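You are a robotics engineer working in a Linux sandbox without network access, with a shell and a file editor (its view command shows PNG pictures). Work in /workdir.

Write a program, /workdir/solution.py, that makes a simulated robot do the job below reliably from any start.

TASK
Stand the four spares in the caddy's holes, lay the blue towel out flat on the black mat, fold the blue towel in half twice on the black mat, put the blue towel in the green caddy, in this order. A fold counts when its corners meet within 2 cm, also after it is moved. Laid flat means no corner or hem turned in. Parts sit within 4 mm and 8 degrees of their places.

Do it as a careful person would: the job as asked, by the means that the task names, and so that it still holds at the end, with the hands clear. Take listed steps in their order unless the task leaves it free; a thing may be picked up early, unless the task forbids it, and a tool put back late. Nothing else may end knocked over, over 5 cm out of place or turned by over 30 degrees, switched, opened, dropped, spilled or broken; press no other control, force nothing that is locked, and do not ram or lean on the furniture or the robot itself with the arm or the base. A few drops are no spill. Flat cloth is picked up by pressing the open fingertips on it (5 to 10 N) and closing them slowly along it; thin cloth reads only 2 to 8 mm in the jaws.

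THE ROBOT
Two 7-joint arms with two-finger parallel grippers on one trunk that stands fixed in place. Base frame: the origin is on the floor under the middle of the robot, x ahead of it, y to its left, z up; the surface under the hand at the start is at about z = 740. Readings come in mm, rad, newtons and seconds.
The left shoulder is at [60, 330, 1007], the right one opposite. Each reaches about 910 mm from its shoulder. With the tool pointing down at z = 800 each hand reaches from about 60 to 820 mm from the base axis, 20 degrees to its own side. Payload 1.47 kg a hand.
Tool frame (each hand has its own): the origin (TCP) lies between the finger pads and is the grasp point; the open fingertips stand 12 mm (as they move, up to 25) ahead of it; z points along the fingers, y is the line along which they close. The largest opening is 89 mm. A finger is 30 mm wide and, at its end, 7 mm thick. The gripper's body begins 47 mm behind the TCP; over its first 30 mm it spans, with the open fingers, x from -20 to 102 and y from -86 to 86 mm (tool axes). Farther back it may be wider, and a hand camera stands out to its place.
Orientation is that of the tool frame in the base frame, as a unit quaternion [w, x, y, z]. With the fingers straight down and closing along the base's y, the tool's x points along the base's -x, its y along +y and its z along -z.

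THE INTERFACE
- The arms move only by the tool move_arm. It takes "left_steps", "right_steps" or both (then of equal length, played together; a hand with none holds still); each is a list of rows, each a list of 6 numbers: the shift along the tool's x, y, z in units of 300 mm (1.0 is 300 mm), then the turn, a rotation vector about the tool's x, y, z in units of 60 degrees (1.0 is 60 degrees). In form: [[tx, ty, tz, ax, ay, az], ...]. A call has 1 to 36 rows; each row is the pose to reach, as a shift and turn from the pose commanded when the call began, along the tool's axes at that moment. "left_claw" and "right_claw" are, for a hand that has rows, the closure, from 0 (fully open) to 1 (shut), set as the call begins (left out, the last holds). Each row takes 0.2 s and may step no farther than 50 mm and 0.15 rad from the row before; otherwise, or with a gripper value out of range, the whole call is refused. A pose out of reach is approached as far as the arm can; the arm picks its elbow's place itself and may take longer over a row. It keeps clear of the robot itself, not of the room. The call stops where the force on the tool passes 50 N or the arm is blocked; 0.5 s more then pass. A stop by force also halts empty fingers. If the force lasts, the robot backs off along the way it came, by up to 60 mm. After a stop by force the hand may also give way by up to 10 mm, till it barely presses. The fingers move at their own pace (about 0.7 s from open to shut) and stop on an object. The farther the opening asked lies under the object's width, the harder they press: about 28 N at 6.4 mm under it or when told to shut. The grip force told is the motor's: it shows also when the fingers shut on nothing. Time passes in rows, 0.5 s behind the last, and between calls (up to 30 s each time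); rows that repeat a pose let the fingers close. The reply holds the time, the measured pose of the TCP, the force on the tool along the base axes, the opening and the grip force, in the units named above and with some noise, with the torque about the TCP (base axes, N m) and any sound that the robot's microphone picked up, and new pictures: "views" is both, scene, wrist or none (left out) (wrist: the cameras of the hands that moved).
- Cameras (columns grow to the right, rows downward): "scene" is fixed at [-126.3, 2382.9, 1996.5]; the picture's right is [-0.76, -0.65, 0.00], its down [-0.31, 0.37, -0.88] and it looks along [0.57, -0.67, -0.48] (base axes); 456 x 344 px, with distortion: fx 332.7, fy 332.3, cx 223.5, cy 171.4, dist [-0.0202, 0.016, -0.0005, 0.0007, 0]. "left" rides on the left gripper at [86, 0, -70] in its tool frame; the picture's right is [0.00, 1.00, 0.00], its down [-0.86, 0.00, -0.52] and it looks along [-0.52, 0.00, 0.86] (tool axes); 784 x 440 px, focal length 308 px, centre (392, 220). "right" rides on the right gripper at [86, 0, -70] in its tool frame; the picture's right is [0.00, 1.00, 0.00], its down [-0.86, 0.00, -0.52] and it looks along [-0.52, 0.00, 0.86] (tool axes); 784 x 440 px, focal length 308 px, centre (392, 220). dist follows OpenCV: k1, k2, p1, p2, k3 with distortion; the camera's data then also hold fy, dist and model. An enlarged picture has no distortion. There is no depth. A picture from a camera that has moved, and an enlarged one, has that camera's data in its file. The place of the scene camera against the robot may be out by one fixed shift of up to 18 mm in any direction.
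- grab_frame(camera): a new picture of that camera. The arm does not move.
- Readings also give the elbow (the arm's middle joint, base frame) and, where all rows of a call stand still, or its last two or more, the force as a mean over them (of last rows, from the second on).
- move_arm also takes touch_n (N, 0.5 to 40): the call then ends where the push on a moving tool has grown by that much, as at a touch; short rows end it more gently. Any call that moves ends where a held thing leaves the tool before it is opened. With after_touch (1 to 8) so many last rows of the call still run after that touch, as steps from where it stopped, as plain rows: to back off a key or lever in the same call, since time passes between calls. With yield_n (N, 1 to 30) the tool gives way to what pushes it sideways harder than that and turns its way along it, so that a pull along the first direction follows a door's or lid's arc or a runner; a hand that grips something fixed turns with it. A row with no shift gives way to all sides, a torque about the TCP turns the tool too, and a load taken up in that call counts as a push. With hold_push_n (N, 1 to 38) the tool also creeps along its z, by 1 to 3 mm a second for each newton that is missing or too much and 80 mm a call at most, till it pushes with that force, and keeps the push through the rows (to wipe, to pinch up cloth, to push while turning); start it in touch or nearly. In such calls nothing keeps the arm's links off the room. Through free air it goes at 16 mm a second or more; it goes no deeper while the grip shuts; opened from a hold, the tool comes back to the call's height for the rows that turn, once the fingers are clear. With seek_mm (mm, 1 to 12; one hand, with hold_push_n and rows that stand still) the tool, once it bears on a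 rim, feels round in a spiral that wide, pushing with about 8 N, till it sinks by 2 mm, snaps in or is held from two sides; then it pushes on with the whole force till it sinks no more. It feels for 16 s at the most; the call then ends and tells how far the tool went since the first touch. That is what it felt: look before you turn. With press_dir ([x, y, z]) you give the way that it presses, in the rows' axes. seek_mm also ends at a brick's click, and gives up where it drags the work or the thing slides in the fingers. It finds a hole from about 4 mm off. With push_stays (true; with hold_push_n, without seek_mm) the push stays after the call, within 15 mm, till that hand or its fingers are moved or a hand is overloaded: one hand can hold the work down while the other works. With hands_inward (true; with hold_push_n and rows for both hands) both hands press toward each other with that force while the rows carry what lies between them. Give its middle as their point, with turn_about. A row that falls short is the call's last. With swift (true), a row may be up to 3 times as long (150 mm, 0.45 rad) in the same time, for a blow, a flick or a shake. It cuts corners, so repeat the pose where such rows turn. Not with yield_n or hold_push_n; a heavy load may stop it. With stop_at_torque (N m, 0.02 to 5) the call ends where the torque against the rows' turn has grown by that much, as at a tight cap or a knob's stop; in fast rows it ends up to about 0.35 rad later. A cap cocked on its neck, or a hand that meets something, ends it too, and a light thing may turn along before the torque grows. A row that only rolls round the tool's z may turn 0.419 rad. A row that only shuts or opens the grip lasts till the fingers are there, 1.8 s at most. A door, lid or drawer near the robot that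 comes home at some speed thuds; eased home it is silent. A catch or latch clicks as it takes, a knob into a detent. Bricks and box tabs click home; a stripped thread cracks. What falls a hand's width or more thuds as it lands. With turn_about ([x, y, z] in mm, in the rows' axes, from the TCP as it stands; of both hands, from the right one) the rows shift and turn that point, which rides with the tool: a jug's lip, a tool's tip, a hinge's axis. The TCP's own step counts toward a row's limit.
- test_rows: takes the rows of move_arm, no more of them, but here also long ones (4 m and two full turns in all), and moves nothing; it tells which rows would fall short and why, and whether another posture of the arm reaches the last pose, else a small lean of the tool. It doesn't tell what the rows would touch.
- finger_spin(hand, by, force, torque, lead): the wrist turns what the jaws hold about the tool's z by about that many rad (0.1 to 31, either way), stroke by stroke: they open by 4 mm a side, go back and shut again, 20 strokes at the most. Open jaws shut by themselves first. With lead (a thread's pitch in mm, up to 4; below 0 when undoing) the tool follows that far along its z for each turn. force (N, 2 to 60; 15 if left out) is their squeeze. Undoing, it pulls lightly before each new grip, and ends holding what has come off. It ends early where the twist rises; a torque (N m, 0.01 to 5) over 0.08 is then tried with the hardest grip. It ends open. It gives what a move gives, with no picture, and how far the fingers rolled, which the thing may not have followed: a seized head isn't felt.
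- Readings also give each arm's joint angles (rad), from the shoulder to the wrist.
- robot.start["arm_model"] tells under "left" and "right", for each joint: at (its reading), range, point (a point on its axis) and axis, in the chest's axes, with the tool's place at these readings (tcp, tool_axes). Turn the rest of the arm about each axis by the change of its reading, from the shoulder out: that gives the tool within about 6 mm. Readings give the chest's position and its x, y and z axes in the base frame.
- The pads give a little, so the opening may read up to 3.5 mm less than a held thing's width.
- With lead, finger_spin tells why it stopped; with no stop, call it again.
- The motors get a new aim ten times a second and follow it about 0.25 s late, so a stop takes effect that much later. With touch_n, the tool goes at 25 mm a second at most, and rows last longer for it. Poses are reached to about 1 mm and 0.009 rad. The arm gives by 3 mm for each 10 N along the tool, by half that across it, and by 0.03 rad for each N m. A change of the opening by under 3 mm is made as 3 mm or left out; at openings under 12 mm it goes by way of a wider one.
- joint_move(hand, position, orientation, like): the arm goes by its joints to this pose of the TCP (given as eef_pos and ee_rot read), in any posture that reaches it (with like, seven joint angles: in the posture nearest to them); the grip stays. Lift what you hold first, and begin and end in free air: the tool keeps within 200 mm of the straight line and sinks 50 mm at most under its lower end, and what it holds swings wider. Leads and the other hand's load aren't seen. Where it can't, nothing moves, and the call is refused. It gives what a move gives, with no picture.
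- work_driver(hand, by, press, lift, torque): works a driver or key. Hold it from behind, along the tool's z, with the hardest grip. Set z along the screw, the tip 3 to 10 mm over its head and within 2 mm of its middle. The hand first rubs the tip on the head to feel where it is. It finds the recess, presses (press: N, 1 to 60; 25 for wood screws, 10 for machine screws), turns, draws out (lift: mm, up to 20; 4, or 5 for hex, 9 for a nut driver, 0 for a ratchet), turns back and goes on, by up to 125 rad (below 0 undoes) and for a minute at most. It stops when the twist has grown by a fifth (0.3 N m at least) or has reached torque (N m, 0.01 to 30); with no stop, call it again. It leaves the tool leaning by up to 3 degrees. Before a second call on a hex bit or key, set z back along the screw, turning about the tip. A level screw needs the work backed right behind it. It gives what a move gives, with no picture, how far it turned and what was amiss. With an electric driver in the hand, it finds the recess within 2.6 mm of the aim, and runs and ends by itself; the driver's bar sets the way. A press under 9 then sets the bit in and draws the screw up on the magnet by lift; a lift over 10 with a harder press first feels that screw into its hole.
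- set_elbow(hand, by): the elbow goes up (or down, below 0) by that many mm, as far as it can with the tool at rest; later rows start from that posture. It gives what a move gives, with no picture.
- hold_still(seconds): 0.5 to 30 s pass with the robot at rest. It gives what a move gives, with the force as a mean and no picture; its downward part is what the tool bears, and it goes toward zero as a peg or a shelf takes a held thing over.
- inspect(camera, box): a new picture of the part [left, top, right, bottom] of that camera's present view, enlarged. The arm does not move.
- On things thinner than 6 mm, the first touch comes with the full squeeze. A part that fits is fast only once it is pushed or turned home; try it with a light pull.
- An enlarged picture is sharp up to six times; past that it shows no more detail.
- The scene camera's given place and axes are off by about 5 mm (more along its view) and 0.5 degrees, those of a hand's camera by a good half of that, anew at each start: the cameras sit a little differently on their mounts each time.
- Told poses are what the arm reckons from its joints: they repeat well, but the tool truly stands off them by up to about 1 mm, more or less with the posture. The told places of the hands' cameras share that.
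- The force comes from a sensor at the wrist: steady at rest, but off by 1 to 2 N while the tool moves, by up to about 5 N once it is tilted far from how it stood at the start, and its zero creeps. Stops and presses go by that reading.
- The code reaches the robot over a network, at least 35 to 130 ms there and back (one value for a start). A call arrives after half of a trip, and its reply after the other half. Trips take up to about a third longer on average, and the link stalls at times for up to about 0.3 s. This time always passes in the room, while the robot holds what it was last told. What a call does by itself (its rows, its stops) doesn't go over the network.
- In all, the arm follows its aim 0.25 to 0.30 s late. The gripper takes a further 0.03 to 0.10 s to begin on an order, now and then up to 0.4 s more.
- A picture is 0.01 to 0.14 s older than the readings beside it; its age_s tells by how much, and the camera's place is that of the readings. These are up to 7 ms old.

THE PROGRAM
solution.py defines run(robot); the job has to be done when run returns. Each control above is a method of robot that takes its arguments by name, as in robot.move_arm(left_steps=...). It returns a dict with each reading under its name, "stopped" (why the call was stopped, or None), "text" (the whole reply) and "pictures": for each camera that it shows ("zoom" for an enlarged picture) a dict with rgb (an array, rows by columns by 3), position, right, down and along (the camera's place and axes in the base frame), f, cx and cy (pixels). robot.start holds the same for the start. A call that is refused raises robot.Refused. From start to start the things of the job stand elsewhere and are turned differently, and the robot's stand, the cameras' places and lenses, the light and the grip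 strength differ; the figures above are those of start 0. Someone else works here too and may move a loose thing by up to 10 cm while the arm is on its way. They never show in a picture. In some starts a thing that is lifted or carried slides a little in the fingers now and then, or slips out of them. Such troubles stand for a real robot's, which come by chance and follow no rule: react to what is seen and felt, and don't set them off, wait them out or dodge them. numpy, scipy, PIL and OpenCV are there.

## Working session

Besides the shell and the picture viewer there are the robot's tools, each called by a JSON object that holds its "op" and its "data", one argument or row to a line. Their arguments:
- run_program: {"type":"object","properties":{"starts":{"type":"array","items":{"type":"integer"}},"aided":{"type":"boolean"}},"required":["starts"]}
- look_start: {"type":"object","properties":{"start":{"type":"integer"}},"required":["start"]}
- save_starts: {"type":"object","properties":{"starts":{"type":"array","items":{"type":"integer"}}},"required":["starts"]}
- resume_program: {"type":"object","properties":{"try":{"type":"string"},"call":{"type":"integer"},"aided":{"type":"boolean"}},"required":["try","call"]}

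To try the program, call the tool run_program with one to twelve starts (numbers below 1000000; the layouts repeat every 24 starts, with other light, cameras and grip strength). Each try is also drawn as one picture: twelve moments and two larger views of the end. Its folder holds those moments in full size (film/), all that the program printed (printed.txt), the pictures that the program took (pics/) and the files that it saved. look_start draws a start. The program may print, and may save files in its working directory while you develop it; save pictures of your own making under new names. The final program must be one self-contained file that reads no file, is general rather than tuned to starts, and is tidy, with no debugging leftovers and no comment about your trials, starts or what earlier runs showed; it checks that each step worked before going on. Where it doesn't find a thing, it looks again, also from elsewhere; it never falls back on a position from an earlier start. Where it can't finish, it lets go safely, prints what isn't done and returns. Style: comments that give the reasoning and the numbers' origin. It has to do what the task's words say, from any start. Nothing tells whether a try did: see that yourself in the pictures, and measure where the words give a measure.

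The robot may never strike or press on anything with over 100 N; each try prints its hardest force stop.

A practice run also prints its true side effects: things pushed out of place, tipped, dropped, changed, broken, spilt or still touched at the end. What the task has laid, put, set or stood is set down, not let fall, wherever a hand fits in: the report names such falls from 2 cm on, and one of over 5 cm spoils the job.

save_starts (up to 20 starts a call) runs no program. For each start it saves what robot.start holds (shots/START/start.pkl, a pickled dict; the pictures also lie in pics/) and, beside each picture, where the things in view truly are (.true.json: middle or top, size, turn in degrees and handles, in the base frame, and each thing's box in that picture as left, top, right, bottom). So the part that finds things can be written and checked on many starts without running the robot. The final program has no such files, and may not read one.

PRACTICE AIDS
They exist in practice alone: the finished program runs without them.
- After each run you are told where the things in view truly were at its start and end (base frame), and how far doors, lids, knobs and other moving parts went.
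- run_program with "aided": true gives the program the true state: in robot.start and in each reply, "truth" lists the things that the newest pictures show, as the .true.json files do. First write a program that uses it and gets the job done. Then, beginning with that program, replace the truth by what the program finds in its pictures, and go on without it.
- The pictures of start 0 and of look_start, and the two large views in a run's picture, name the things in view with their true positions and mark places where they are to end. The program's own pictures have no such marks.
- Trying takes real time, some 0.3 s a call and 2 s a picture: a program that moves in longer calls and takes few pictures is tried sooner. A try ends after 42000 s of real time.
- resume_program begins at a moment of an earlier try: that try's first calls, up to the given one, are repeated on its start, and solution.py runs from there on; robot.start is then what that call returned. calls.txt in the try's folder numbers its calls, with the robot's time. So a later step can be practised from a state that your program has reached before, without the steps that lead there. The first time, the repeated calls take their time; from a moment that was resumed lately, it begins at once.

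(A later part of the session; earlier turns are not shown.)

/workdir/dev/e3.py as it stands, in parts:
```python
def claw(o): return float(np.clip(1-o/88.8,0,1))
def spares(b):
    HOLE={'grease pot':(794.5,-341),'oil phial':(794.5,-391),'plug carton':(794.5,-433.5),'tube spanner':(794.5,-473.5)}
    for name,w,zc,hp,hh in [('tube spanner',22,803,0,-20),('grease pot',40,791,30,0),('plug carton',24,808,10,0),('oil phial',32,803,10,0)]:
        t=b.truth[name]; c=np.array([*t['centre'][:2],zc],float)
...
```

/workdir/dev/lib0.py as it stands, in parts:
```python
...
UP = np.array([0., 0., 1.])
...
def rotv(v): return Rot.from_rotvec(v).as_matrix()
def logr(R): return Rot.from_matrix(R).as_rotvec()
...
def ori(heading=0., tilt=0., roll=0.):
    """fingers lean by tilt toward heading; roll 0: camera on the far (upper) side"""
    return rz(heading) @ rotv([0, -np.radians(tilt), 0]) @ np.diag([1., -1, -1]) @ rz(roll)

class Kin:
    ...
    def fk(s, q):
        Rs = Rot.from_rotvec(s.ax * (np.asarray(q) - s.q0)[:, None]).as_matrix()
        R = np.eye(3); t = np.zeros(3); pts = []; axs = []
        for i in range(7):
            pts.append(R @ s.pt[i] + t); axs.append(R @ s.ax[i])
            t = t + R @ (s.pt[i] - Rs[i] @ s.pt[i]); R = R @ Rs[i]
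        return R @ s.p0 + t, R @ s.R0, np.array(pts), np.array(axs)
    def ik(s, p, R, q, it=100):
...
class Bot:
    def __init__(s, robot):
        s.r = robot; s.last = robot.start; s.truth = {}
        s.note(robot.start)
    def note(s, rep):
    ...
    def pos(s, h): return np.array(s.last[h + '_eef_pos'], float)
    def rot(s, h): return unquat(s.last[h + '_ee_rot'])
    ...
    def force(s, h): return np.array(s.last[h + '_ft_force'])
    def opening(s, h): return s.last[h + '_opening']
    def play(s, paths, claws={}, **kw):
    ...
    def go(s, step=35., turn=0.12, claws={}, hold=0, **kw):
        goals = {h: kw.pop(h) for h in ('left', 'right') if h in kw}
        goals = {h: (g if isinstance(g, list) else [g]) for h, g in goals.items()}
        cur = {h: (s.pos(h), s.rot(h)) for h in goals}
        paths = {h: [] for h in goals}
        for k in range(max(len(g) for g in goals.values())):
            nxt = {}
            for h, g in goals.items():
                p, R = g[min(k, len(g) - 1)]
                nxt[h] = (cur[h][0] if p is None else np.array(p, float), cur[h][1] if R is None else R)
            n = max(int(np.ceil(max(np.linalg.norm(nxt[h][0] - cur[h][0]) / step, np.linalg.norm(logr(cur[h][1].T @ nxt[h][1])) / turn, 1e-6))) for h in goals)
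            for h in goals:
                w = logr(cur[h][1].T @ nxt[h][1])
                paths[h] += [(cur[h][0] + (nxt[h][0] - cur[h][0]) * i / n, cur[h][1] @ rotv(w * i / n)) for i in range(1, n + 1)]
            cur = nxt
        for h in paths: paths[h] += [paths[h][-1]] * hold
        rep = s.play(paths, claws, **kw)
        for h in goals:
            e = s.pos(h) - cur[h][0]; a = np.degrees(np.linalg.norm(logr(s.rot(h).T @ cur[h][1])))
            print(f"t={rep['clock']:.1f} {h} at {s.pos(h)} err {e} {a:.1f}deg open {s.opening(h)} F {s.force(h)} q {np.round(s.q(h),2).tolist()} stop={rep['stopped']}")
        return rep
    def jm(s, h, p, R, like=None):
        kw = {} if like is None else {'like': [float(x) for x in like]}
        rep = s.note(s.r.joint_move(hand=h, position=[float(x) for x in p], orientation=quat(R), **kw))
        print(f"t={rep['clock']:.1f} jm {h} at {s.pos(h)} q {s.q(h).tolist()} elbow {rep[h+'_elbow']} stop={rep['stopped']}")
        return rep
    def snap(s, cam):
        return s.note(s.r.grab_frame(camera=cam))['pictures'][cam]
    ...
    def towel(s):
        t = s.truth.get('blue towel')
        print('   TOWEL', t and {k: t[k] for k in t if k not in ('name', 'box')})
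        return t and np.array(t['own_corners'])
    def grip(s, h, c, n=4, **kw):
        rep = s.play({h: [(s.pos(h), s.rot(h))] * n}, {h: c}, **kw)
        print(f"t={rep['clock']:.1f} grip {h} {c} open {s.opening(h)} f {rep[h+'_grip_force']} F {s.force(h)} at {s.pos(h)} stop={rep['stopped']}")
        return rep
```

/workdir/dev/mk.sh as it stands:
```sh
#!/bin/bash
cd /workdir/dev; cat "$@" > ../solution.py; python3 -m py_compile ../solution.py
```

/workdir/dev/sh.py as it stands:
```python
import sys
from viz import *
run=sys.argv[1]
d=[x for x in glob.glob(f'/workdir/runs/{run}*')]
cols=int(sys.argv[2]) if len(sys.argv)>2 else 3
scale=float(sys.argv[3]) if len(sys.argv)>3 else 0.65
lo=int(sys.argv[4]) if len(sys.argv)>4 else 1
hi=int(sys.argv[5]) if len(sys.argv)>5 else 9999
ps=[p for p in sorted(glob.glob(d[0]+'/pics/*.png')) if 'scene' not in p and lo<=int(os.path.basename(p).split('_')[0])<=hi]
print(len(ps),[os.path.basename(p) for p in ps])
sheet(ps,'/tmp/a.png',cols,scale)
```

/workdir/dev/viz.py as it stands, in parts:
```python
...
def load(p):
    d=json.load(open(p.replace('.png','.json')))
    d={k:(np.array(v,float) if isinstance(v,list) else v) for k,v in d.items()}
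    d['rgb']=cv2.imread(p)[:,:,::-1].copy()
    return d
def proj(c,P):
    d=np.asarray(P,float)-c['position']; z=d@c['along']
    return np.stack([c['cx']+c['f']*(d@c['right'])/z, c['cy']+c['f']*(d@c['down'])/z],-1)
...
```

```bash
cd /workdir/dev; cut -c1-220 ../runs/006_start0/printed.txt; python3 sh.py 006 3 0.65
```

```text
t=3.6 jm right at [ 520.7 -249.8 1050. ] q [0.124, -0.401, 0.072, 2.402, -0.122, 0.616, 0.276] elbow [-6.0, -333.8, 1297.1] stop=None
t=7.9 jm left at [ 520.2  200.  1050.1] q [0.351, -0.353, -0.023, 2.353, -0.291, 0.648, 0.515] elbow [12.1, 349.0, 1300.1] stop=None
t=9.6 right at [ 577.1 -192.6  886.2] err [ 0.  -0.6  0.5] 0.3deg open 42.4 F [ 0.6 -0.4  0. ] q [0.08, 0.12, 0.18, 2.31, -0.43, 0.31, 0.64] stop=None
t=11.2 right at [ 576.5 -192.1  815. ] err [-0.6 -0.1 -0.7] 0.4deg open 42.4 F [ 0.5 -0.2 -0.2] q [0.18, 0.29, 0.03, 2.31, -0.72, 0.15, 0.89] stop=None
t=12.9 grip right 0.786036036036036 open 22.0 f 16.5 F [ 0.7 -0.3 -0.1] at [ 576.7 -192.2  815.3] stop=None
t=16.0 right at [ 753.4 -451.4  900.3] err [-0.2 -0.  -0. ] 0.3deg open 22.0 F [ 0.8  0.  -1. ] q [-0.19, 0.59, 0.04, 1.58, -0.21, 0.55, 0.34] stop=None
t=17.4 right at [ 788.8 -471.6  850.2] err [ 0.2 -0.2 -0.1] 0.2deg open 22.0 F [ 0.3 -0.1 -1.2] q [-0.21, 0.79, 0.04, 1.38, -0.19, 0.54, 0.3] stop=None
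t=18.3 right at [ 788.8 -471.6  850.6] err [ 0.2 -0.2  0.3] 0.1deg open 22.0 F [ 0.7 -0.1 -0.9] q [-0.21, 0.79, 0.04, 1.39, -0.19, 0.54, 0.3] stop=None
t=20.7 right at [ 788.3 -471.   816.4] err [-0.3  0.4 -0.9] 0.2deg open 22.0 F [ 0.7 -0.4 -0.9] q [-0.21, 0.85, 0.03, 1.4, -0.2, 0.48, 0.32] stop=None
t=21.9 grip right 0.6846846846846847 open 28.3 f 0.0 F [ 0.6 -0.1 -0.1] at [ 788.3 -470.9  817.8] stop=None
t=23.2 right at [ 788.2 -470.9  889.7] err [-0.4  0.5 -0.6] 0.6deg open 28.3 F [ 0.6 -0.1  0. ] q [-0.22, 0.73, 0.06, 1.37, -0.17, 0.61, 0.27] stop=None
t=24.5 right at [ 728.4 -410.9  920.2] err [-0.2  0.5 -0.1] 0.2deg open 28.3 F [ 0.7  0.1 -0.1] q [-0.12, 0.46, 0.02, 1.71, -0.22, 0.55, 0.41] stop=None
t=27.3 right at [667.2 -45.9 873.8] err [1.3 0.1 0.1] 0.2deg open 60.5 F [ 0.6 -0.4 -0.1] q [0.1, 0.55, 0.37, 1.78, -0.31, 0.43, 0.11] stop=None
t=28.9 right at [667.1 -43.3 810.6] err [1.2 2.7 6.9] 1.0deg open 61.6 F [-1.3  0.1  8.9] q [0.14, 0.66, 0.3, 1.79, -0.36, 0.28, 0.15] stop=None
t=30.2 grip right 0.5833333333333333 open 38.7 f 0.0 F [ 0.1 -1.5  2.6] at [666.2 -47.2 805.1] stop=None
t=33.2 right at [ 753.  -320.5  887.4] err [-0.3  0.5 -2.7] 0.2deg open 37.6 F [ 0.6 -0.2 -0.3] q [-0.14, 0.57, 0.18, 1.66, -0.19, 0.49, 0.14] stop=None
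t=34.5 right at [ 787.9 -340.9  839.8] err [-0.4  0.1 -0.3] 0.2deg open 37.6 F [ 0.6 -0.3 -0.2] q [-0.15, 0.76, 0.16, 1.48, -0.2, 0.47, 0.1] stop=None
t=35.5 right at [ 787.8 -340.9  840.1] err [-0.5  0.1 -0. ] 0.1deg open 37.6 F [ 0.7 -0.3 -0.1] q [-0.15, 0.76, 0.16, 1.48, -0.2, 0.47, 0.1] stop=None
t=37.9 right at [ 788.5 -341.5  807.7] err [ 0.2 -0.5  0.6] 0.1deg open 37.6 F [ 0.6 -0.2 -0.3] q [-0.14, 0.82, 0.15, 1.48, -0.2, 0.41, 0.11] stop=None
t=39.5 grip right 0.48198198198198194 open 46.4 f 0.0 F [ 0.6 -0.2 -0.1] at [ 788.5 -341.4  807.6] stop=None
t=40.8 right at [ 788.2 -340.9  879.4] err [-0.1  0.1 -0.7] 0.4deg open 46.4 F [ 0.7 -0.2  0.1] q [-0.14, 0.7, 0.16, 1.47, -0.18, 0.55, 0.09] stop=None
t=42.1 right at [ 728.4 -280.3  911.3] err [0.1 0.7 1.2] 0.2deg open 46.4 F [ 0.8  0.  -0.3] q [-0.1, 0.47, 0.2, 1.75, -0.24, 0.5, 0.24] stop=None
t=44.6 right at [ 721.3 -106.4  890.5] err [ 0.1 -1.4 -0.2] 0.2deg open 43.6 F [ 0.8 -0.2 -0.2] q [0.17, 0.59, 0.2, 1.61, -0.34, 0.54, 0.39] stop=None
t=47.0 right at [ 721.3 -103.5  820.6] err [ 0.1  1.5 -0.1] 0.3deg open 43.6 F [ 0.6 -0.4 -0.3] q [0.21, 0.71, 0.14, 1.63, -0.38, 0.4, 0.45] stop=None
t=48.2 grip right 0.7635135135135135 open 24.1 f 10.4 F [ 0.6 -0.5 -0.3] at [ 721.5 -103.8  820.4] stop=None
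t=51.3 right at [ 754.6 -414.1  905.5] err [ 0.6 -0.6  0.1] 0.4deg open 24.1 F [ 0.7 -0.6 -0.6] q [-0.31, 0.57, 0.22, 1.61, -0.1, 0.53, -0.09] stop=None
t=52.5 right at [ 789.4 -433.5  855.6] err [0.4 0.  0.2] 0.1deg open 24.1 F [ 0.6 -0.2 -0.4] q [-0.32, 0.78, 0.22, 1.42, -0.14, 0.53, -0.09] stop=None
t=53.5 right at [ 789.5 -433.4  855.2] err [ 0.5  0.1 -0.2] 0.1deg open 24.1 F [ 0.8 -0.3 -0.7] q [-0.32, 0.78, 0.22, 1.42, -0.14, 0.53, -0.09] stop=None
t=55.8 right at [ 789.4 -433.3  822. ] err [ 0.4  0.2 -0.4] 0.1deg open 24.1 F [ 0.8 -0.3 -0.7] q [-0.31, 0.83, 0.21, 1.43, -0.15, 0.47, -0.08] stop=None
t=57.0 grip right 0.6621621621621622 open 30.4 f 0.0 F [ 0.7  0.  -0.1] at [ 788.6 -433.7  822.2] stop=None
t=58.2 right at [ 787.9 -433.2  894.8] err [-1.1  0.3 -0.6] 0.1deg open 30.4 F [ 0.7 -0.5 -0.3] q [-0.32, 0.72, 0.23, 1.41, -0.13, 0.6, -0.1] stop=None
t=59.5 right at [ 729.8 -372.4  926.5] err [0.8 1.1 1.1] 0.6deg open 30.4 F [ 0.7 -0.3 -0.2] q [-0.27, 0.45, 0.23, 1.74, -0.13, 0.52, 0.02] stop=None
t=62.6 right at [ 617.5 -108.8  885.7] err [ 0.3 -1.8  0. ] 0.4deg open 52.4 F [ 0.7 -0.4  0. ] q [0.18, 0.3, 0.21, 2.06, -0.39, 0.38, 0.52] stop=None
t=65.0 right at [ 617.  -105.6  816.1] err [-0.2  1.4  0.4] 0.3deg open 52.4 F [ 0.6 -0.4 -0.1] q [0.27, 0.45, 0.09, 2.08, -0.52, 0.21, 0.66] stop=None
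t=66.2 grip right 0.6734234234234234 open 31.6 f 17.8 F [ 0.6 -0.3 -0.1] at [ 617.1 -105.7  816.1] stop=None
t=69.3 right at [ 753.2 -371.5  901.2] err [-0.6 -0.5  0.1] 0.2deg open 31.6 F [ 0.7 -0.5 -0.4] q [-0.26, 0.56, 0.23, 1.64, -0.17, 0.52, 0.04] stop=None
t=70.7 right at [ 788.8 -390.5  851.3] err [0.  0.5 0.2] 0.6deg open 31.6 F [ 0.7 -0.3 -0.7] q [-0.26, 0.76, 0.21, 1.47, -0.18, 0.49, -0.0] stop=None
t=71.7 right at [ 789.  -390.9  851.1] err [ 0.2  0.1 -0. ] 0.1deg open 31.6 F [ 0.7 -0.2 -0.6] q [-0.25, 0.76, 0.2, 1.46, -0.18, 0.5, 0.01] stop=None
t=74.1 right at [ 788.9 -390.6  818. ] err [ 0.1  0.4 -0.1] 0.2deg open 31.6 F [ 1.5  0.5 -0.6] q [-0.24, 0.82, 0.19, 1.47, -0.19, 0.44, 0.01] stop=None
t=75.3 grip right 0.572072072072072 open 37.6 f 0.1 F [ 0.7 -0.3 -0.1] at [ 789.  -391.1  818. ] stop=None
t=76.4 right at [ 788.2 -390.8  890.5] err [-0.6  0.2 -0.6] 0.2deg open 37.6 F [ 0.6 -0.3 -0.4] q [-0.26, 0.7, 0.22, 1.44, -0.16, 0.59, -0.01] stop=None
t=77.8 right at [ 729.3 -330.8  921.7] err [0.5 0.2 0.6] 0.1deg open 37.6 F [ 0.8 -0.1 -0.1] q [-0.19, 0.45, 0.22, 1.75, -0.17, 0.52, 0.11] stop=None
t=79.5 right at [ 599.3 -200.5  999.6] err [-0.7 -0.5 -0.4] 0.4deg open 88.8 F [ 0.7 -0.7 -0.4] q [-0.01, -0.05, 0.27, 2.21, -0.28, 0.47, 0.48] stop=None
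real 70.25104236602783
13 ['008_right.png', '009_right.png', '014_right.png', '021_right.png', '022_right.png', '027_right.png', '034_right.png', '035_right.png', '040_right.png', '047_right.png', '048_right.png', '053_right.png', '056_right.png']
```

View /tmp/a.png

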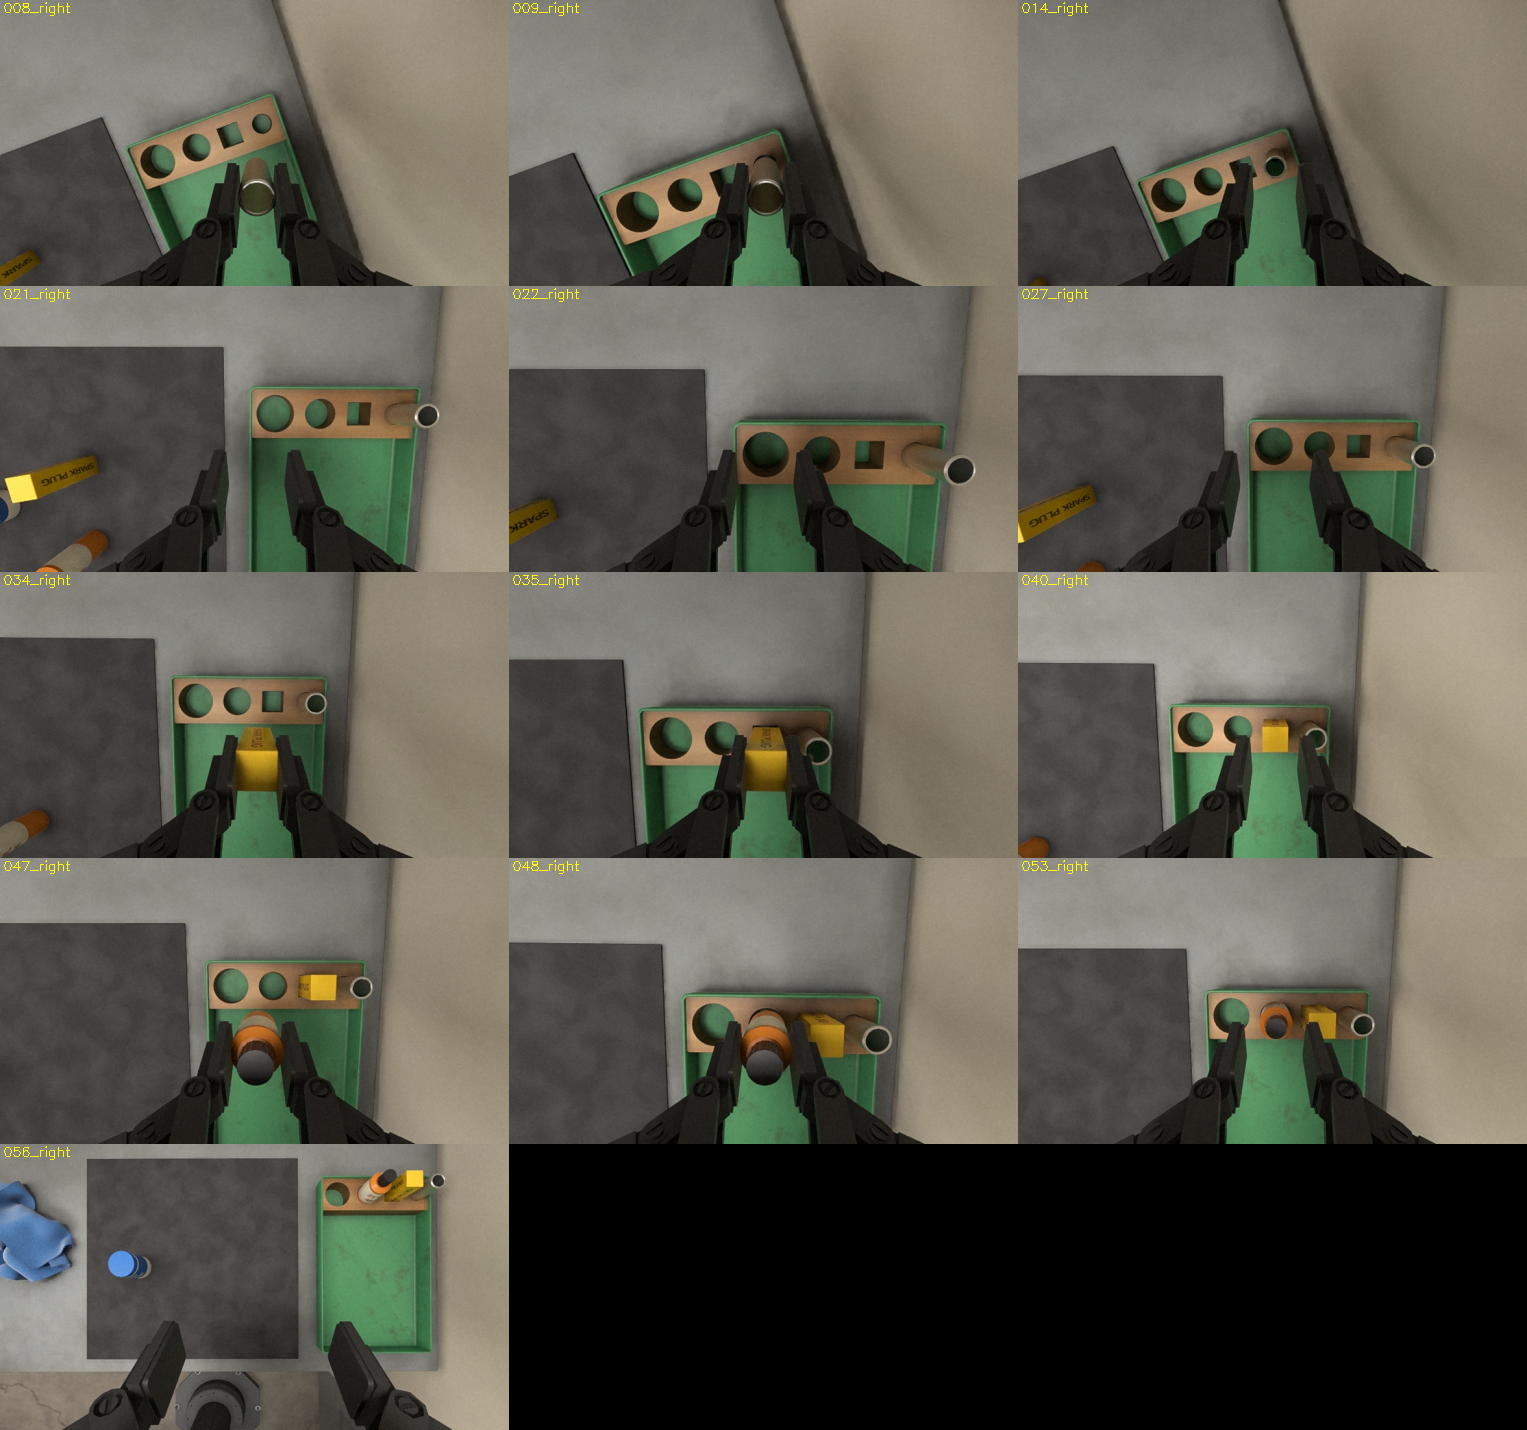

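```bash
cd /workdir/dev; python3 - <<'E'
s=open('lib0.py').read()
s=s.replace('''print(f"t={rep['clock']:.1f} {h} at {s.pos(h)} err {e} {a:.1f}deg open {s.opening(h)} F {s.force(h)} q {np.round(s.q(h),2).tolist()} stop={rep['stopped']}")''',
'''if rep['stopped'] or np.linalg.norm(e)>5 or a>2 or s.verbose: print(f"t={rep['clock']:.1f} {h} at {s.pos(h)} err {e} {a:.1f}deg open {s.opening(h)} F {s.force(h)} q {np.round(s.q(h),2).tolist()} stop={str(rep['stopped'])[:90]}")''')
s=s.replace("s.truth = {}\n","s.truth = {}; s.verbose = False\n")
s=s.replace('''print('   TOWEL', t and {k: t[k] for k in t if k not in ('name', 'box')})''','''print('   TOWEL', s.last['clock'], t and (np.array(t['own_corners']).astype(int).tolist(), t['top_z'], t['lies_open']))''')
s+='''
def claw(o): return float(np.clip(1-o/88.8,0,1))
def tip(o): return 12+55*np.cos(np.arcsin((o/2-8.9)/55))-42.04
'''
open('lib0.py','w').write(s)
E
cat > sim.py <<'E'
from lib0 import *
import pickle
_st=pickle.load(open('/workdir/shots/0/start.pkl','rb'))
K={h:Kin(_st['arm_model'][h],np.array(_st['chest position'])) for h in ('left','right')}
def follow(h,q,p1,R1,n=20,say=True):
    k=K[h]; p0,R0=k.fk(q)[:2]; w=logr(R0.T@R1); em=0; ey=1e9; mv=0; wy=1e9
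    for i in range(1,n+1):
        q1,e=k.ik(p0+(np.array(p1)-p0)*i/n,R0@rotv(w*i/n),q); mv+=np.abs(q1-q).max(); q=q1; em=max(em,e)
        pts=k.fk(q)[2]; ey=min(ey,pts[3][1],pts[2][1]); wy=min(wy,pts[4][1])
    if say: print(h,np.round(p1),'q',np.round(q,2).tolist(),'err %.1f travel %.1f'%(em,mv),'elbow',pts[3].round(),'wrist',pts[4].round(),'min elbow y %.0f wrist y %.0f'%(ey,wy))
    return q
E
cat > k5.py <<'E'
from sim import *
q=np.array([0.351, -0.353, -0.023, 2.353, -0.291, 0.648, 0.515])
for p,R in [((802,252,850),ori(0,15)),((802,252,765),ori(0,15)),((700,200,1000),ori(-10,30)),((620,100,1220),ori(-30,60)),((620,100,1220),ori(-30,80)),((620,100,1220),ori(0,70)),((620,100,1220),ori(-60,70)),((620,100,1220),ori(-90,70))]:
    q=follow('left',q,p,R)
q=np.array([-0.01, -0.05, 0.27, 2.21, -0.28, 0.47, 0.48])
for p,R in [((620,-250,950),ori(40,60)),((560,-200,950),ori(70,90)),((560,-200,930),ori(80,115)),((460,-100,930),ori(50,115))]:
    q=follow('right',q,p,R)
E
python3 k5.py
```

```text
left [802 252 850] q [0.15, 0.93, -0.07, 1.08, 0.03, 0.88, 0.1] err 0.0 travel 1.5 elbow [ 323.  293. 1141.] wrist [ 665.  260. 1069.] min elbow y 291 wrist y 239
left [802 252 765] q [0.15, 1.05, -0.07, 1.1, 0.04, 0.73, 0.1] err 0.0 travel 0.2 elbow [ 338.  291. 1107.] wrist [665. 260. 984.] min elbow y 291 wrist y 260
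left [ 700  200 1000] q [0.23, 0.26, -0.03, 1.82, -0.01, 0.53, 0.04] err 0.2 travel 0.8 elbow [ 184.  302. 1276.] wrist [ 514.  236. 1176.] min elbow y 290 wrist y 236
left [ 620  100 1220] q [0.34, -0.16, 0.05, 2.01, 0.45, 0.28, -0.5] err 0.2 travel 0.6 elbow [  64.  326. 1305.] wrist [ 388.  192. 1286.] min elbow y 304 wrist y 192
left [ 620  100 1220] q [0.71, -0.13, -0.22, 1.9, 2.24, 0.04, -2.27] err 0.2 travel 1.8 elbow [  77.  331. 1304.] wrist [ 388.  167. 1311.] min elbow y 326 wrist y 153
left [ 620  100 1220] q [-1.47, -0.47, 1.71, 1.41, 3.02, -0.52, -2.52] err 0.2 travel 2.5 elbow [  98.  187. 1265.] wrist [ 409.   56. 1362.] min elbow y 187 wrist y 56
left [ 620  100 1220] q [-0.36, 1.38, 2.51, 1.24, 1.57, -1.3, -3.02] err 40.3 travel 3.3 elbow [ 333.  399. 1104.] wrist [ 522.  282. 1375.] min elbow y 201 wrist y 69
left [ 620  100 1220] q [-0.08, 1.4, 2.94, 0.72, 1.58, -1.62, -3.02] err 196.6 travel 1.7 elbow [ 340.  342. 1107.] wrist [ 617.  330. 1323.] min elbow y 331 wrist y 286
right [ 620 -250  950] q [0.07, 0.08, -0.06, 2.27, 1.77, 0.6, -2.19] err 0.2 travel 2.7 elbow [ 134. -328. 1295.] wrist [ 434. -326. 1112.] min elbow y -332 wrist y -326
right [ 560 -200  950] q [-0.11, 0.33, -0.12, 2.27, 1.69, 1.54, -2.59] err 0.0 travel 0.9 elbow [ 203. -353. 1267.] wrist [ 438. -418. 1015.] min elbow y -353 wrist y -418
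right [ 560 -200  930] q [-0.23, 0.78, -0.03, 1.99, 1.68, 2.02, -2.73] err 0.1 travel 0.5 elbow [ 296. -388. 1179.] wrist [ 486. -444.  889.] min elbow y -388 wrist y -444
right [ 460 -100  930] q [0.58, 0.52, -0.37, 2.74, 2.58, 2.18, -3.02] err 1.1 travel 1.3 elbow [ 228. -242. 1237.] wrist [ 289. -290.  894.] min elbow y -386 wrist y -438
```

```bash
cd /workdir/dev; cat > k5.py <<'E'
from sim import *
q=np.array([0.351, -0.353, -0.023, 2.353, -0.291, 0.648, 0.515])
for p,R in [((802,252,850),ori(0,15)),((802,252,765),ori(0,15)),((700,200,1000),ori(-10,20)),((600,110,1230),ori(-20,25)),((600,110,1230),ori(-20,25,60)),((600,110,1230),ori(-20,25,120)),((600,110,1230),ori(-20,25,-60))]:
    q=follow('left',q,p,R)
for p,R in [((540,-180,1020),ori(75,60,180)),((480,-150,1020),ori(60,60,180)),((600,-200,1020),ori(90,60,180)),((560,0,950),ori(70,70,180))]:
    q,e=K['right'].ik(np.array(p,float),R,[0,0,0,2.2,1.5,1.2,0.3]); follow('right',q,p,R)
E
python3 k5.py
cat > e4.py <<'E'
def pot(b):
    w,zc=40,791
    c=np.array([674,10,zc],float); R=ori(20,25); p=c-14*R[:,2]
    b.go(right=(p+[0,0,70],R),claws={'right':claw(w+20)})
    b.go(right=(p,R),step=20,hold=1)
    b.grip('right',claw(w-3),n=2)
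    off=b.rot('right').T@(c-b.pos('right')); off[1]=0
    R2=ori(0,25); c2=np.array([795,-341,zc+29+6.]); p2=c2-R2@off
    b.go(right=[(p+[0,0,70],R),(p2+[0,0,30],R2),(p2,R2)])
    b.go(right=(p2,R2),hold=1)
    r=b.go(right=(p2-[0,0,33],R2),step=4,touch_n=3)
    if r['stopped'] and b.pos('right')[2]>p2[2]-25:
        r=b.play({'right':[(b.pos('right'),b.rot('right'))]*4},hold_push_n=6,seek_mm=4,press_dir=list(map(float,b.rot('right').T@-UP)),views='wrist')
        print(r['text'][:200],b.pos('right')-p2,r['clock'])
    b.grip('right',claw(w+6),n=2)
    b.go(right=[(p2+[0,0,40],R2),((600,-200,1000),ori(0,31))])
def run(robot):
    b=Bot(robot); t0=time.time()
    pot(b)
    b.jm('right',(540,-180,1020),ori(75,60,180),[0,0,0,2.2,1.5,1.2,0.3])
    R=ori(0,15); p=np.array([802,250,740+tip(44)+4.])
    b.go(left=[(p+[-60,-30,150],R),(p+[0,0,25],R)],claws={'left':claw(44),'right':0},right=(None,None),views='wrist')
    b.verbose=True
    b.go(left=(p-[0,0,6],R),step=5,touch_n=3,views='wrist')
    b.grip('left',1,n=5,hold_push_n=6,views='wrist')
    b.go(left=(p+[0,0,60],R),views='wrist'); b.towel()
    b.verbose=False
    b.go(left=[((700,200,1000),ori(-10,20)),((600,110,1230),ori(-20,25))],step=30); b.snap('right'); b.towel()
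    print('real',time.time()-t0)
    for roll in (40,80,120):
        b.go(left=((600,110,1230),ori(-20,25,roll)),hold=3); b.snap('right'); b.towel()
    b.snap('left')
    print('real',time.time()-t0)
E
./mk.sh lib0.py e4.py
```

```text
left [802 252 850] q [0.15, 0.93, -0.07, 1.08, 0.03, 0.88, 0.1] err 0.0 travel 1.5 elbow [ 323.  293. 1141.] wrist [ 665.  260. 1069.] min elbow y 291 wrist y 239
left [802 252 765] q [0.15, 1.05, -0.07, 1.1, 0.04, 0.73, 0.1] err 0.0 travel 0.2 elbow [ 338.  291. 1107.] wrist [665. 260. 984.] min elbow y 291 wrist y 260
left [ 700  200 1000] q [0.23, 0.35, -0.03, 1.61, -0.0, 0.83, 0.03] err 0.2 travel 0.7 elbow [ 207.  298. 1264.] wrist [ 547.  229. 1206.] min elbow y 290 wrist y 229
left [ 600  110 1230] q [0.34, 0.11, 0.06, 1.31, -0.03, 1.29, 0.05] err 0.2 travel 0.5 elbow [ 138.  299. 1293.] wrist [ 439.  173. 1422.] min elbow y 298 wrist y 173
left [ 600  110 1230] q [0.3, 0.11, 0.11, 1.31, -0.04, 1.29, -0.99] err 0.0 travel 1.0 elbow [ 138.  300. 1293.] wrist [ 439.  173. 1422.] min elbow y 299 wrist y 173
left [ 600  110 1230] q [0.26, 0.11, 0.15, 1.31, -0.04, 1.29, -2.04] err 0.0 travel 1.0 elbow [ 138.  301. 1293.] wrist [ 439.  173. 1422.] min elbow y 300 wrist y 173
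left [ 600  110 1230] q [0.38, 0.11, 0.02, 1.31, -0.02, 1.29, 1.09] err 0.1 travel 3.1 elbow [ 137.  298. 1293.] wrist [ 439.  173. 1422.] min elbow y 298 wrist y 173
right [ 540 -180 1020] q [-0.04, -0.05, -0.02, 2.22, 1.21, 1.13, 1.11] err 0.0 travel 0.0 elbow [  98. -333. 1302.] wrist [ 423. -352. 1173.] min elbow y -333 wrist y -352
right [ 480 -150 1020] q [0.04, -0.4, 0.11, 2.57, 1.45, 0.79, 1.21] err 0.1 travel 0.0 elbow [  -5. -327. 1297.] wrist [ 318. -288. 1166.] min elbow y -334 wrist y -288
right [ 600 -200 1020] q [-0.07, 0.31, -0.07, 1.76, 1.06, 1.45, 1.07] err 0.0 travel 0.0 elbow [ 199. -344. 1270.] wrist [ 533. -395. 1175.] min elbow y -344 wrist y -395
right [560   0 950] q [0.2, 0.22, 0.19, 2.17, 1.86, 0.8, 0.76] err 0.1 travel 0.0 elbow [ 170. -298. 1282.] wrist [ 438. -182. 1086.] min elbow y -318 wrist y -182
```

{"op": "resume_program", "data": {
  "try": "runs/006_start0",
  "call": 43,
  "aided": true
}}

```text
start 0: the program ran to its end; ended at 139 s after 23 calls; force stops 0; side effects: none; picture: runs/007_start0/film.png
truly, at the start (base frame, mm): grease pot middle [671.0, -43.0, 770.0], turned -97.0 degrees; oil phial middle [623.0, -106.0, 785.0], turned -69.0 degrees; plug carton middle [727.0, -104.0, 780.0], turned -80.0 degrees; tube spanner middle [583.0, -192.0, 778.0], turned -89.0 degrees; blue towel middle [727.0, 218.0, 759.0], its own corners [[699.0, 221.0, 741.0], [672.0, 152.0, 765.0], [665.0, 182.0, 772.0], [830.0, 277.0, 741.0]], 23% lying open; black mat top [690.0, -85.0, 743.0], turned -90.0 degrees; green caddy top [648.0, -405.0, 744.0], turned -90.0 degrees; green caddy middle [675.0, -405.0, 757.0], turned -90.0 degrees
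truly, at the end (base frame, mm): grease pot middle [793.0, -340.0, 771.0], turned -102.0 degrees; blue towel middle [733.0, 225.0, 758.0], its own corners [[699.0, 221.0, 741.0], [676.0, 152.0, 771.0], [689.0, 201.0, 777.0], [829.0, 300.0, 741.0]], 25% lying open; black mat top [690.0, -85.0, 743.0], turned -90.0 degrees; green caddy top [647.0, -406.0, 744.0], turned -90.0 degrees; green caddy middle [674.0, -405.0, 757.0], turned -90.0 degrees
t=85.4 grip right 0.5833333333333333 open 40.8 f 18.6 F [ 0.9 -0.5  2.2] at [668.6   7.3 804.5] stop=None
t=92.2 right at [ 789.3 -340.7  829.6] err [ 0.3  0.3 23.1] 0.3deg open 40.8 F [ 0.4 -0.5 -0.6] q [-0.24, 0.8, 0.28, 1.48, -0.36, 0.47, 0.2] stop=stopped in row 5 (right hand): the force on the tool changed by as much as was asked; the 
clock: 111.0
left_eef_pos: [519.8, 199.8, 1050.1]
left_ee_rot: [-0.001, 0.964, -0.001, 0.266]
left_ft_force: [0.2, -0.3, -0.4]
left_mean force: [0.33, -0.33, -0.32]
left_ft_torque: [0.05, -0.02, 0.01] [ -1.7   1.5 -34.1] 111.0
t=113.0 grip right 0.48198198198198194 open 46.4 f 0.2 F [ 0.8  0.1 -0.4] at [ 787.2 -339.3  805.3] stop=None
t=118.2 jm right at [ 540.1 -179.9 1020.3] q [-0.222, -0.052, 0.159, 2.22, 1.22, 1.136, 1.105] elbow [96.9, -330.0, 1302.1] stop=None
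t=123.5 left at [802.3 249.8 770.4] err [ 0.3 -0.2  9. ] 0.2deg open 44.5 F [ 0.4 -0.2  1. ] q [0.14, 1.04, -0.05, 1.1, 0.02, 0.74, 0.11] stop=stopped in row 7 (left hand): the force on the tool changed by as much as was asked; the c
t=126.3 grip left 1 open 0.0 f 22.5 F [-1.6 -0.9  6.2] at [803.7 249.8 770.1] stop=None
t=127.5 left at [801.3 249.8 822.3] err [-0.7 -0.2 -5.1] 0.4deg open 0.0 F [ 0.3 -0.2  0.2] q [0.15, 0.96, -0.06, 1.1, 0.02, 0.82, 0.11] stop=None
   TOWEL 127.5 ([[699, 221, 741], [676, 152, 771], [689, 201, 777], [829, 300, 741]], 795.0, 0.25)
   TOWEL 131.5 ([[699, 221, 741], [676, 152, 771], [689, 201, 777], [829, 300, 741]], 795.0, 0.25)
real 74.04040956497192
   TOWEL 134.0 ([[699, 221, 741], [676, 152, 771], [689, 201, 777], [829, 300, 741]], 795.0, 0.25)
   TOWEL 136.6 ([[699, 221, 741], [676, 152, 771], [689, 201, 777], [829, 300, 741]], 795.0, 0.25)
   TOWEL 139.0 ([[699, 221, 741], [676, 152, 771], [689, 201, 777], [829, 300, 741]], 795.0, 0.25)
real 81.17662525177002
```

```bash
cd /workdir/dev; ls ../runs; python3 sh.py 007 3 0.65
```

```text
002_start1
004_start0
005_start0
006_start0
007_start0
12 ['057_right.png', '066_right.png', '072_left.png', '072_right.png', '073_left.png', '074_left.png', '076_left.png', '078_right.png', '081_right.png', '083_right.png', '085_right.png', '086_left.png']
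```

View /tmp/a.png

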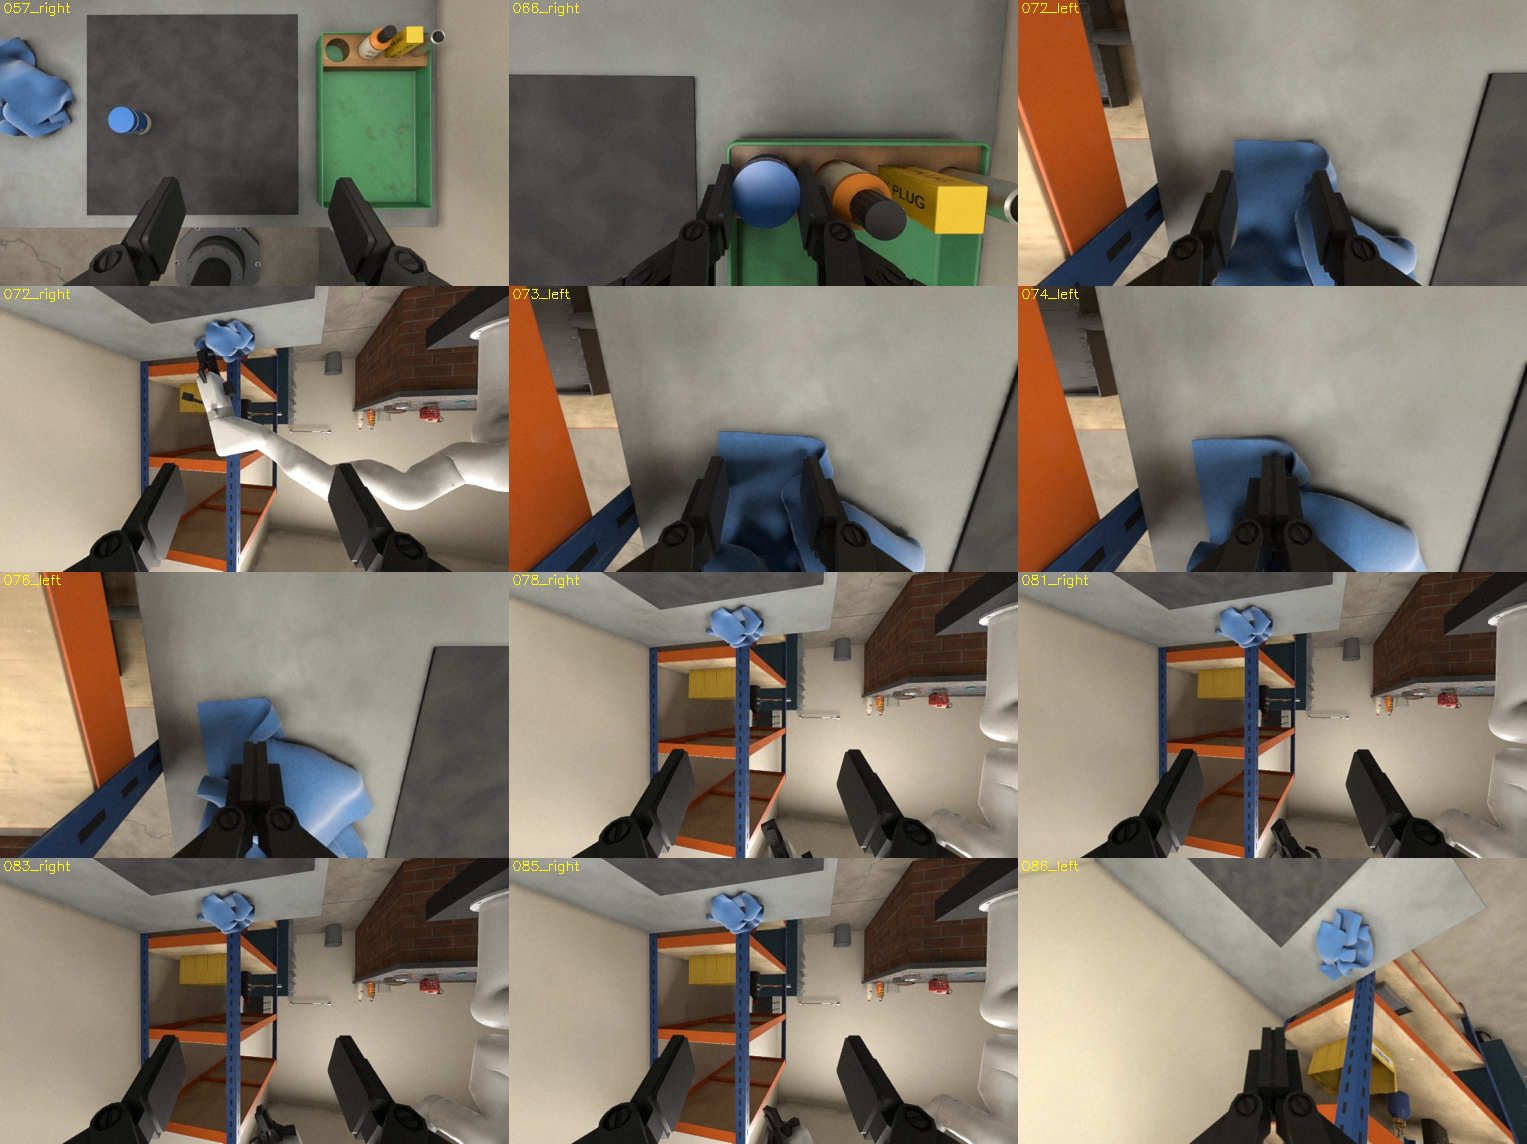

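```bash
cd /workdir/dev; tail -25 ../runs/007_start0/calls.txt | tr '\n' ';'; cat > e5.py <<'E'
def run(robot):
    b=Bot(robot); t0=time.time()
    R=ori(-10,5); p=np.array([688,180,752+tip(44)])
    b.go(left=(p+[0,0,70],R),claws={'left':claw(44),'right':0},right=(None,None),views='wrist')
    b.verbose=True
    b.go(left=(p,R),step=10,views='wrist')
    b.grip('left',1,n=3,views='wrist')
    b.verbose=False
    b.go(left=[((680,180,1000),ori(-10,15)),((600,110,1200),ori(-20,25))],step=30,hold=3); b.snap('right'); b.towel()
    print('real',time.time()-t0,b.opening('left'))
    for roll in (40,80,120):
        b.go(left=((600,110,1200),ori(-20,25,roll)),hold=3); b.snap('right'); b.towel()
    b.snap('left')
    print('real',time.time()-t0)
E
./mk.sh lib0.py e5.py
```

```text
42 77.8 s move_arm;43 79.5 s move_arm;44 82.5 s move_arm;45 84.0 s move_arm;46 85.4 s move_arm;47 89.5 s move_arm;48 90.6 s move_arm;49 92.2 s move_arm;50 111.0 s move_arm;51 113.0 s move_arm;52 115.8 s move_arm;53 118.2 s joint_move;54 121.5 s move_arm;55 123.5 s move_arm;56 126.3 s move_arm;57 127.5 s move_arm;58 131.5 s move_arm;59 131.7 s grab_frame;60 134.0 s move_arm;61 134.2 s grab_frame;62 136.6 s move_arm;63 136.6 s grab_frame;64 139.0 s move_arm;65 139.1 s grab_frame;66 139.1 s grab_frame;
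```

{"op": "resume_program", "data": {
  "try": "runs/007_start0",
  "call": 53,
  "aided": true
}}

```text
start 0: the program ran to its end; ended at 137 s after 12 calls; force stops 0; side effects: shop towel is still touched; picture: runs/008_start0/film.png
truly, at the start (base frame, mm): grease pot middle [671.0, -43.0, 770.0], turned -97.0 degrees; oil phial middle [623.0, -106.0, 785.0], turned -69.0 degrees; plug carton middle [727.0, -104.0, 780.0], turned -80.0 degrees; tube spanner middle [583.0, -192.0, 778.0], turned -89.0 degrees; blue towel middle [727.0, 218.0, 759.0], its own corners [[699.0, 221.0, 741.0], [672.0, 152.0, 765.0], [665.0, 182.0, 772.0], [830.0, 277.0, 741.0]], 23% lying open; black mat top [690.0, -85.0, 743.0], turned -90.0 degrees; green caddy top [648.0, -405.0, 744.0], turned -90.0 degrees; green caddy middle [675.0, -405.0, 757.0], turned -90.0 degrees
truly, at the end (base frame, mm): grease pot middle [793.0, -340.0, 771.0], turned -102.0 degrees; blue towel middle [614.0, 100.0, 1096.0], its own corners [[597.0, 135.0, 1074.0], [623.0, 140.0, 1171.0], [619.0, 123.0, 1194.0], [625.0, 48.0, 975.0]], 12% lying open; black mat top [690.0, -85.0, 743.0], turned -90.0 degrees; green caddy top [647.0, -406.0, 744.0], turned -90.0 degrees; green caddy middle [674.0, -405.0, 757.0], turned -90.0 degrees
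t=122.5 left at [687.9 180.1 776.7] err [-0.1  0.1  1.3] 0.1deg open 44.5 F [ 0.8 -0.8  3.5] q [0.27, 0.76, -0.04, 1.53, 0.03, 0.76, 0.04] stop=None
t=124.9 grip left 1 open 3.6 f 27.7 F [0.8 0.4 1.6] at [686.7 181.  776. ] stop=None
   TOWEL 129.3 ([[601, 72, 1065], [579, 101, 1156], [588, 115, 1181], [671, 104, 987]], 1191.0, 0.11)
real 36.17577648162842 3.6
   TOWEL 131.7 ([[586, 93, 1065], [584, 126, 1157], [595, 126, 1183], [670, 75, 985]], 1191.0, 0.12)
   TOWEL 134.2 ([[588, 113, 1069], [602, 141, 1164], [607, 130, 1189], [651, 62, 980]], 1193.0, 0.12)
   TOWEL 136.6 ([[598, 136, 1074], [623, 140, 1171], [619, 123, 1194], [625, 48, 975]], 1195.0, 0.12)
real 76.64071941375732
```

```bash
cd /workdir/dev; python3 sh.py 008 3 0.65
```

```text
9 ['074_left.png', '074_right.png', '075_left.png', '076_left.png', '079_right.png', '082_right.png', '084_right.png', '086_right.png', '087_left.png']
```

View /tmp/a.png

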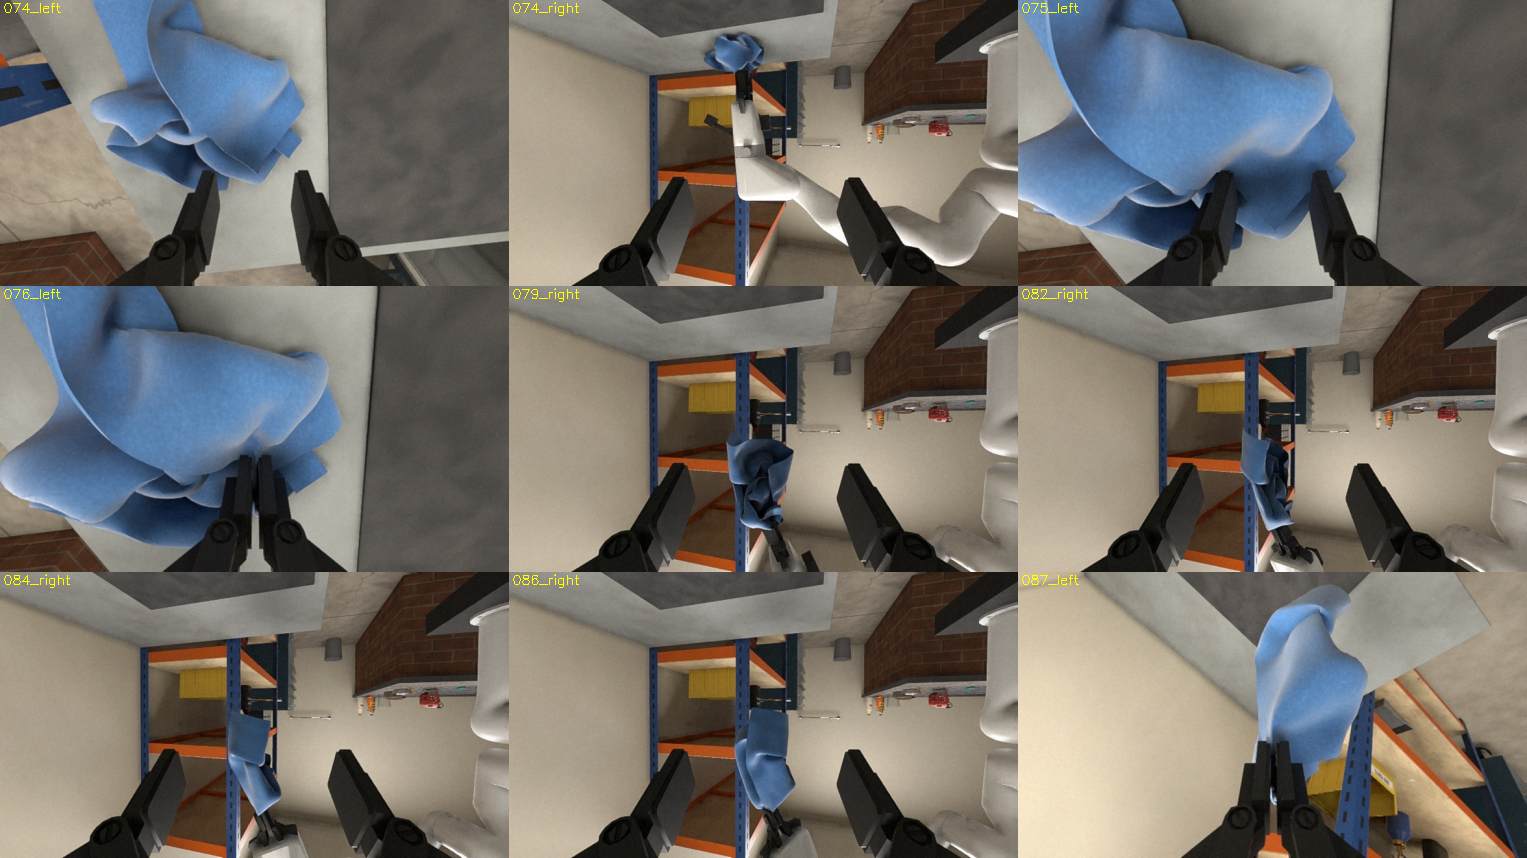

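```bash
cd /workdir/dev; tail -12 ../runs/008_start0/calls.txt | tr '\n' ';'; python3 - <<'E'
from viz import *
T={'079':[[601, 72, 1065], [579, 101, 1156], [588, 115, 1181], [671, 104, 987]],'082':[[586, 93, 1065], [584, 126, 1157], [595, 126, 1183], [670, 75, 985]],'084':[[588, 113, 1069], [602, 141, 1164], [607, 130, 1189], [651, 62, 980]],'086':[[598, 136, 1074], [623, 140, 1171], [619, 123, 1194], [625, 48, 975]]}
ims=[]
for n in T:
    c=load(f'../runs/008_start0/pics/{n}_right.png'); im=c['rgb'][:,:,::-1][190:420,320:460].astype(np.float32)
    im=cv2.resize((255*(im/255)**0.7).astype(np.uint8),None,fx=3,fy=3,interpolation=cv2.INTER_CUBIC)
    for u in proj(c,T[n]): cv2.circle(im,tuple(((u-[320,190])*3).astype(int)),5,(0,0,255),1)
    ims.append(im[::-1,::-1])
cv2.imwrite('/tmp/a.png',np.hstack(ims))
E
```

```text
54 120.3 s move_arm;55 122.5 s move_arm;56 124.9 s move_arm;57 129.3 s move_arm;58 129.3 s grab_frame;59 131.7 s move_arm;60 131.8 s grab_frame;61 134.2 s move_arm;62 134.2 s grab_frame;63 136.6 s move_arm;64 136.6 s grab_frame;65 136.7 s grab_frame;
```

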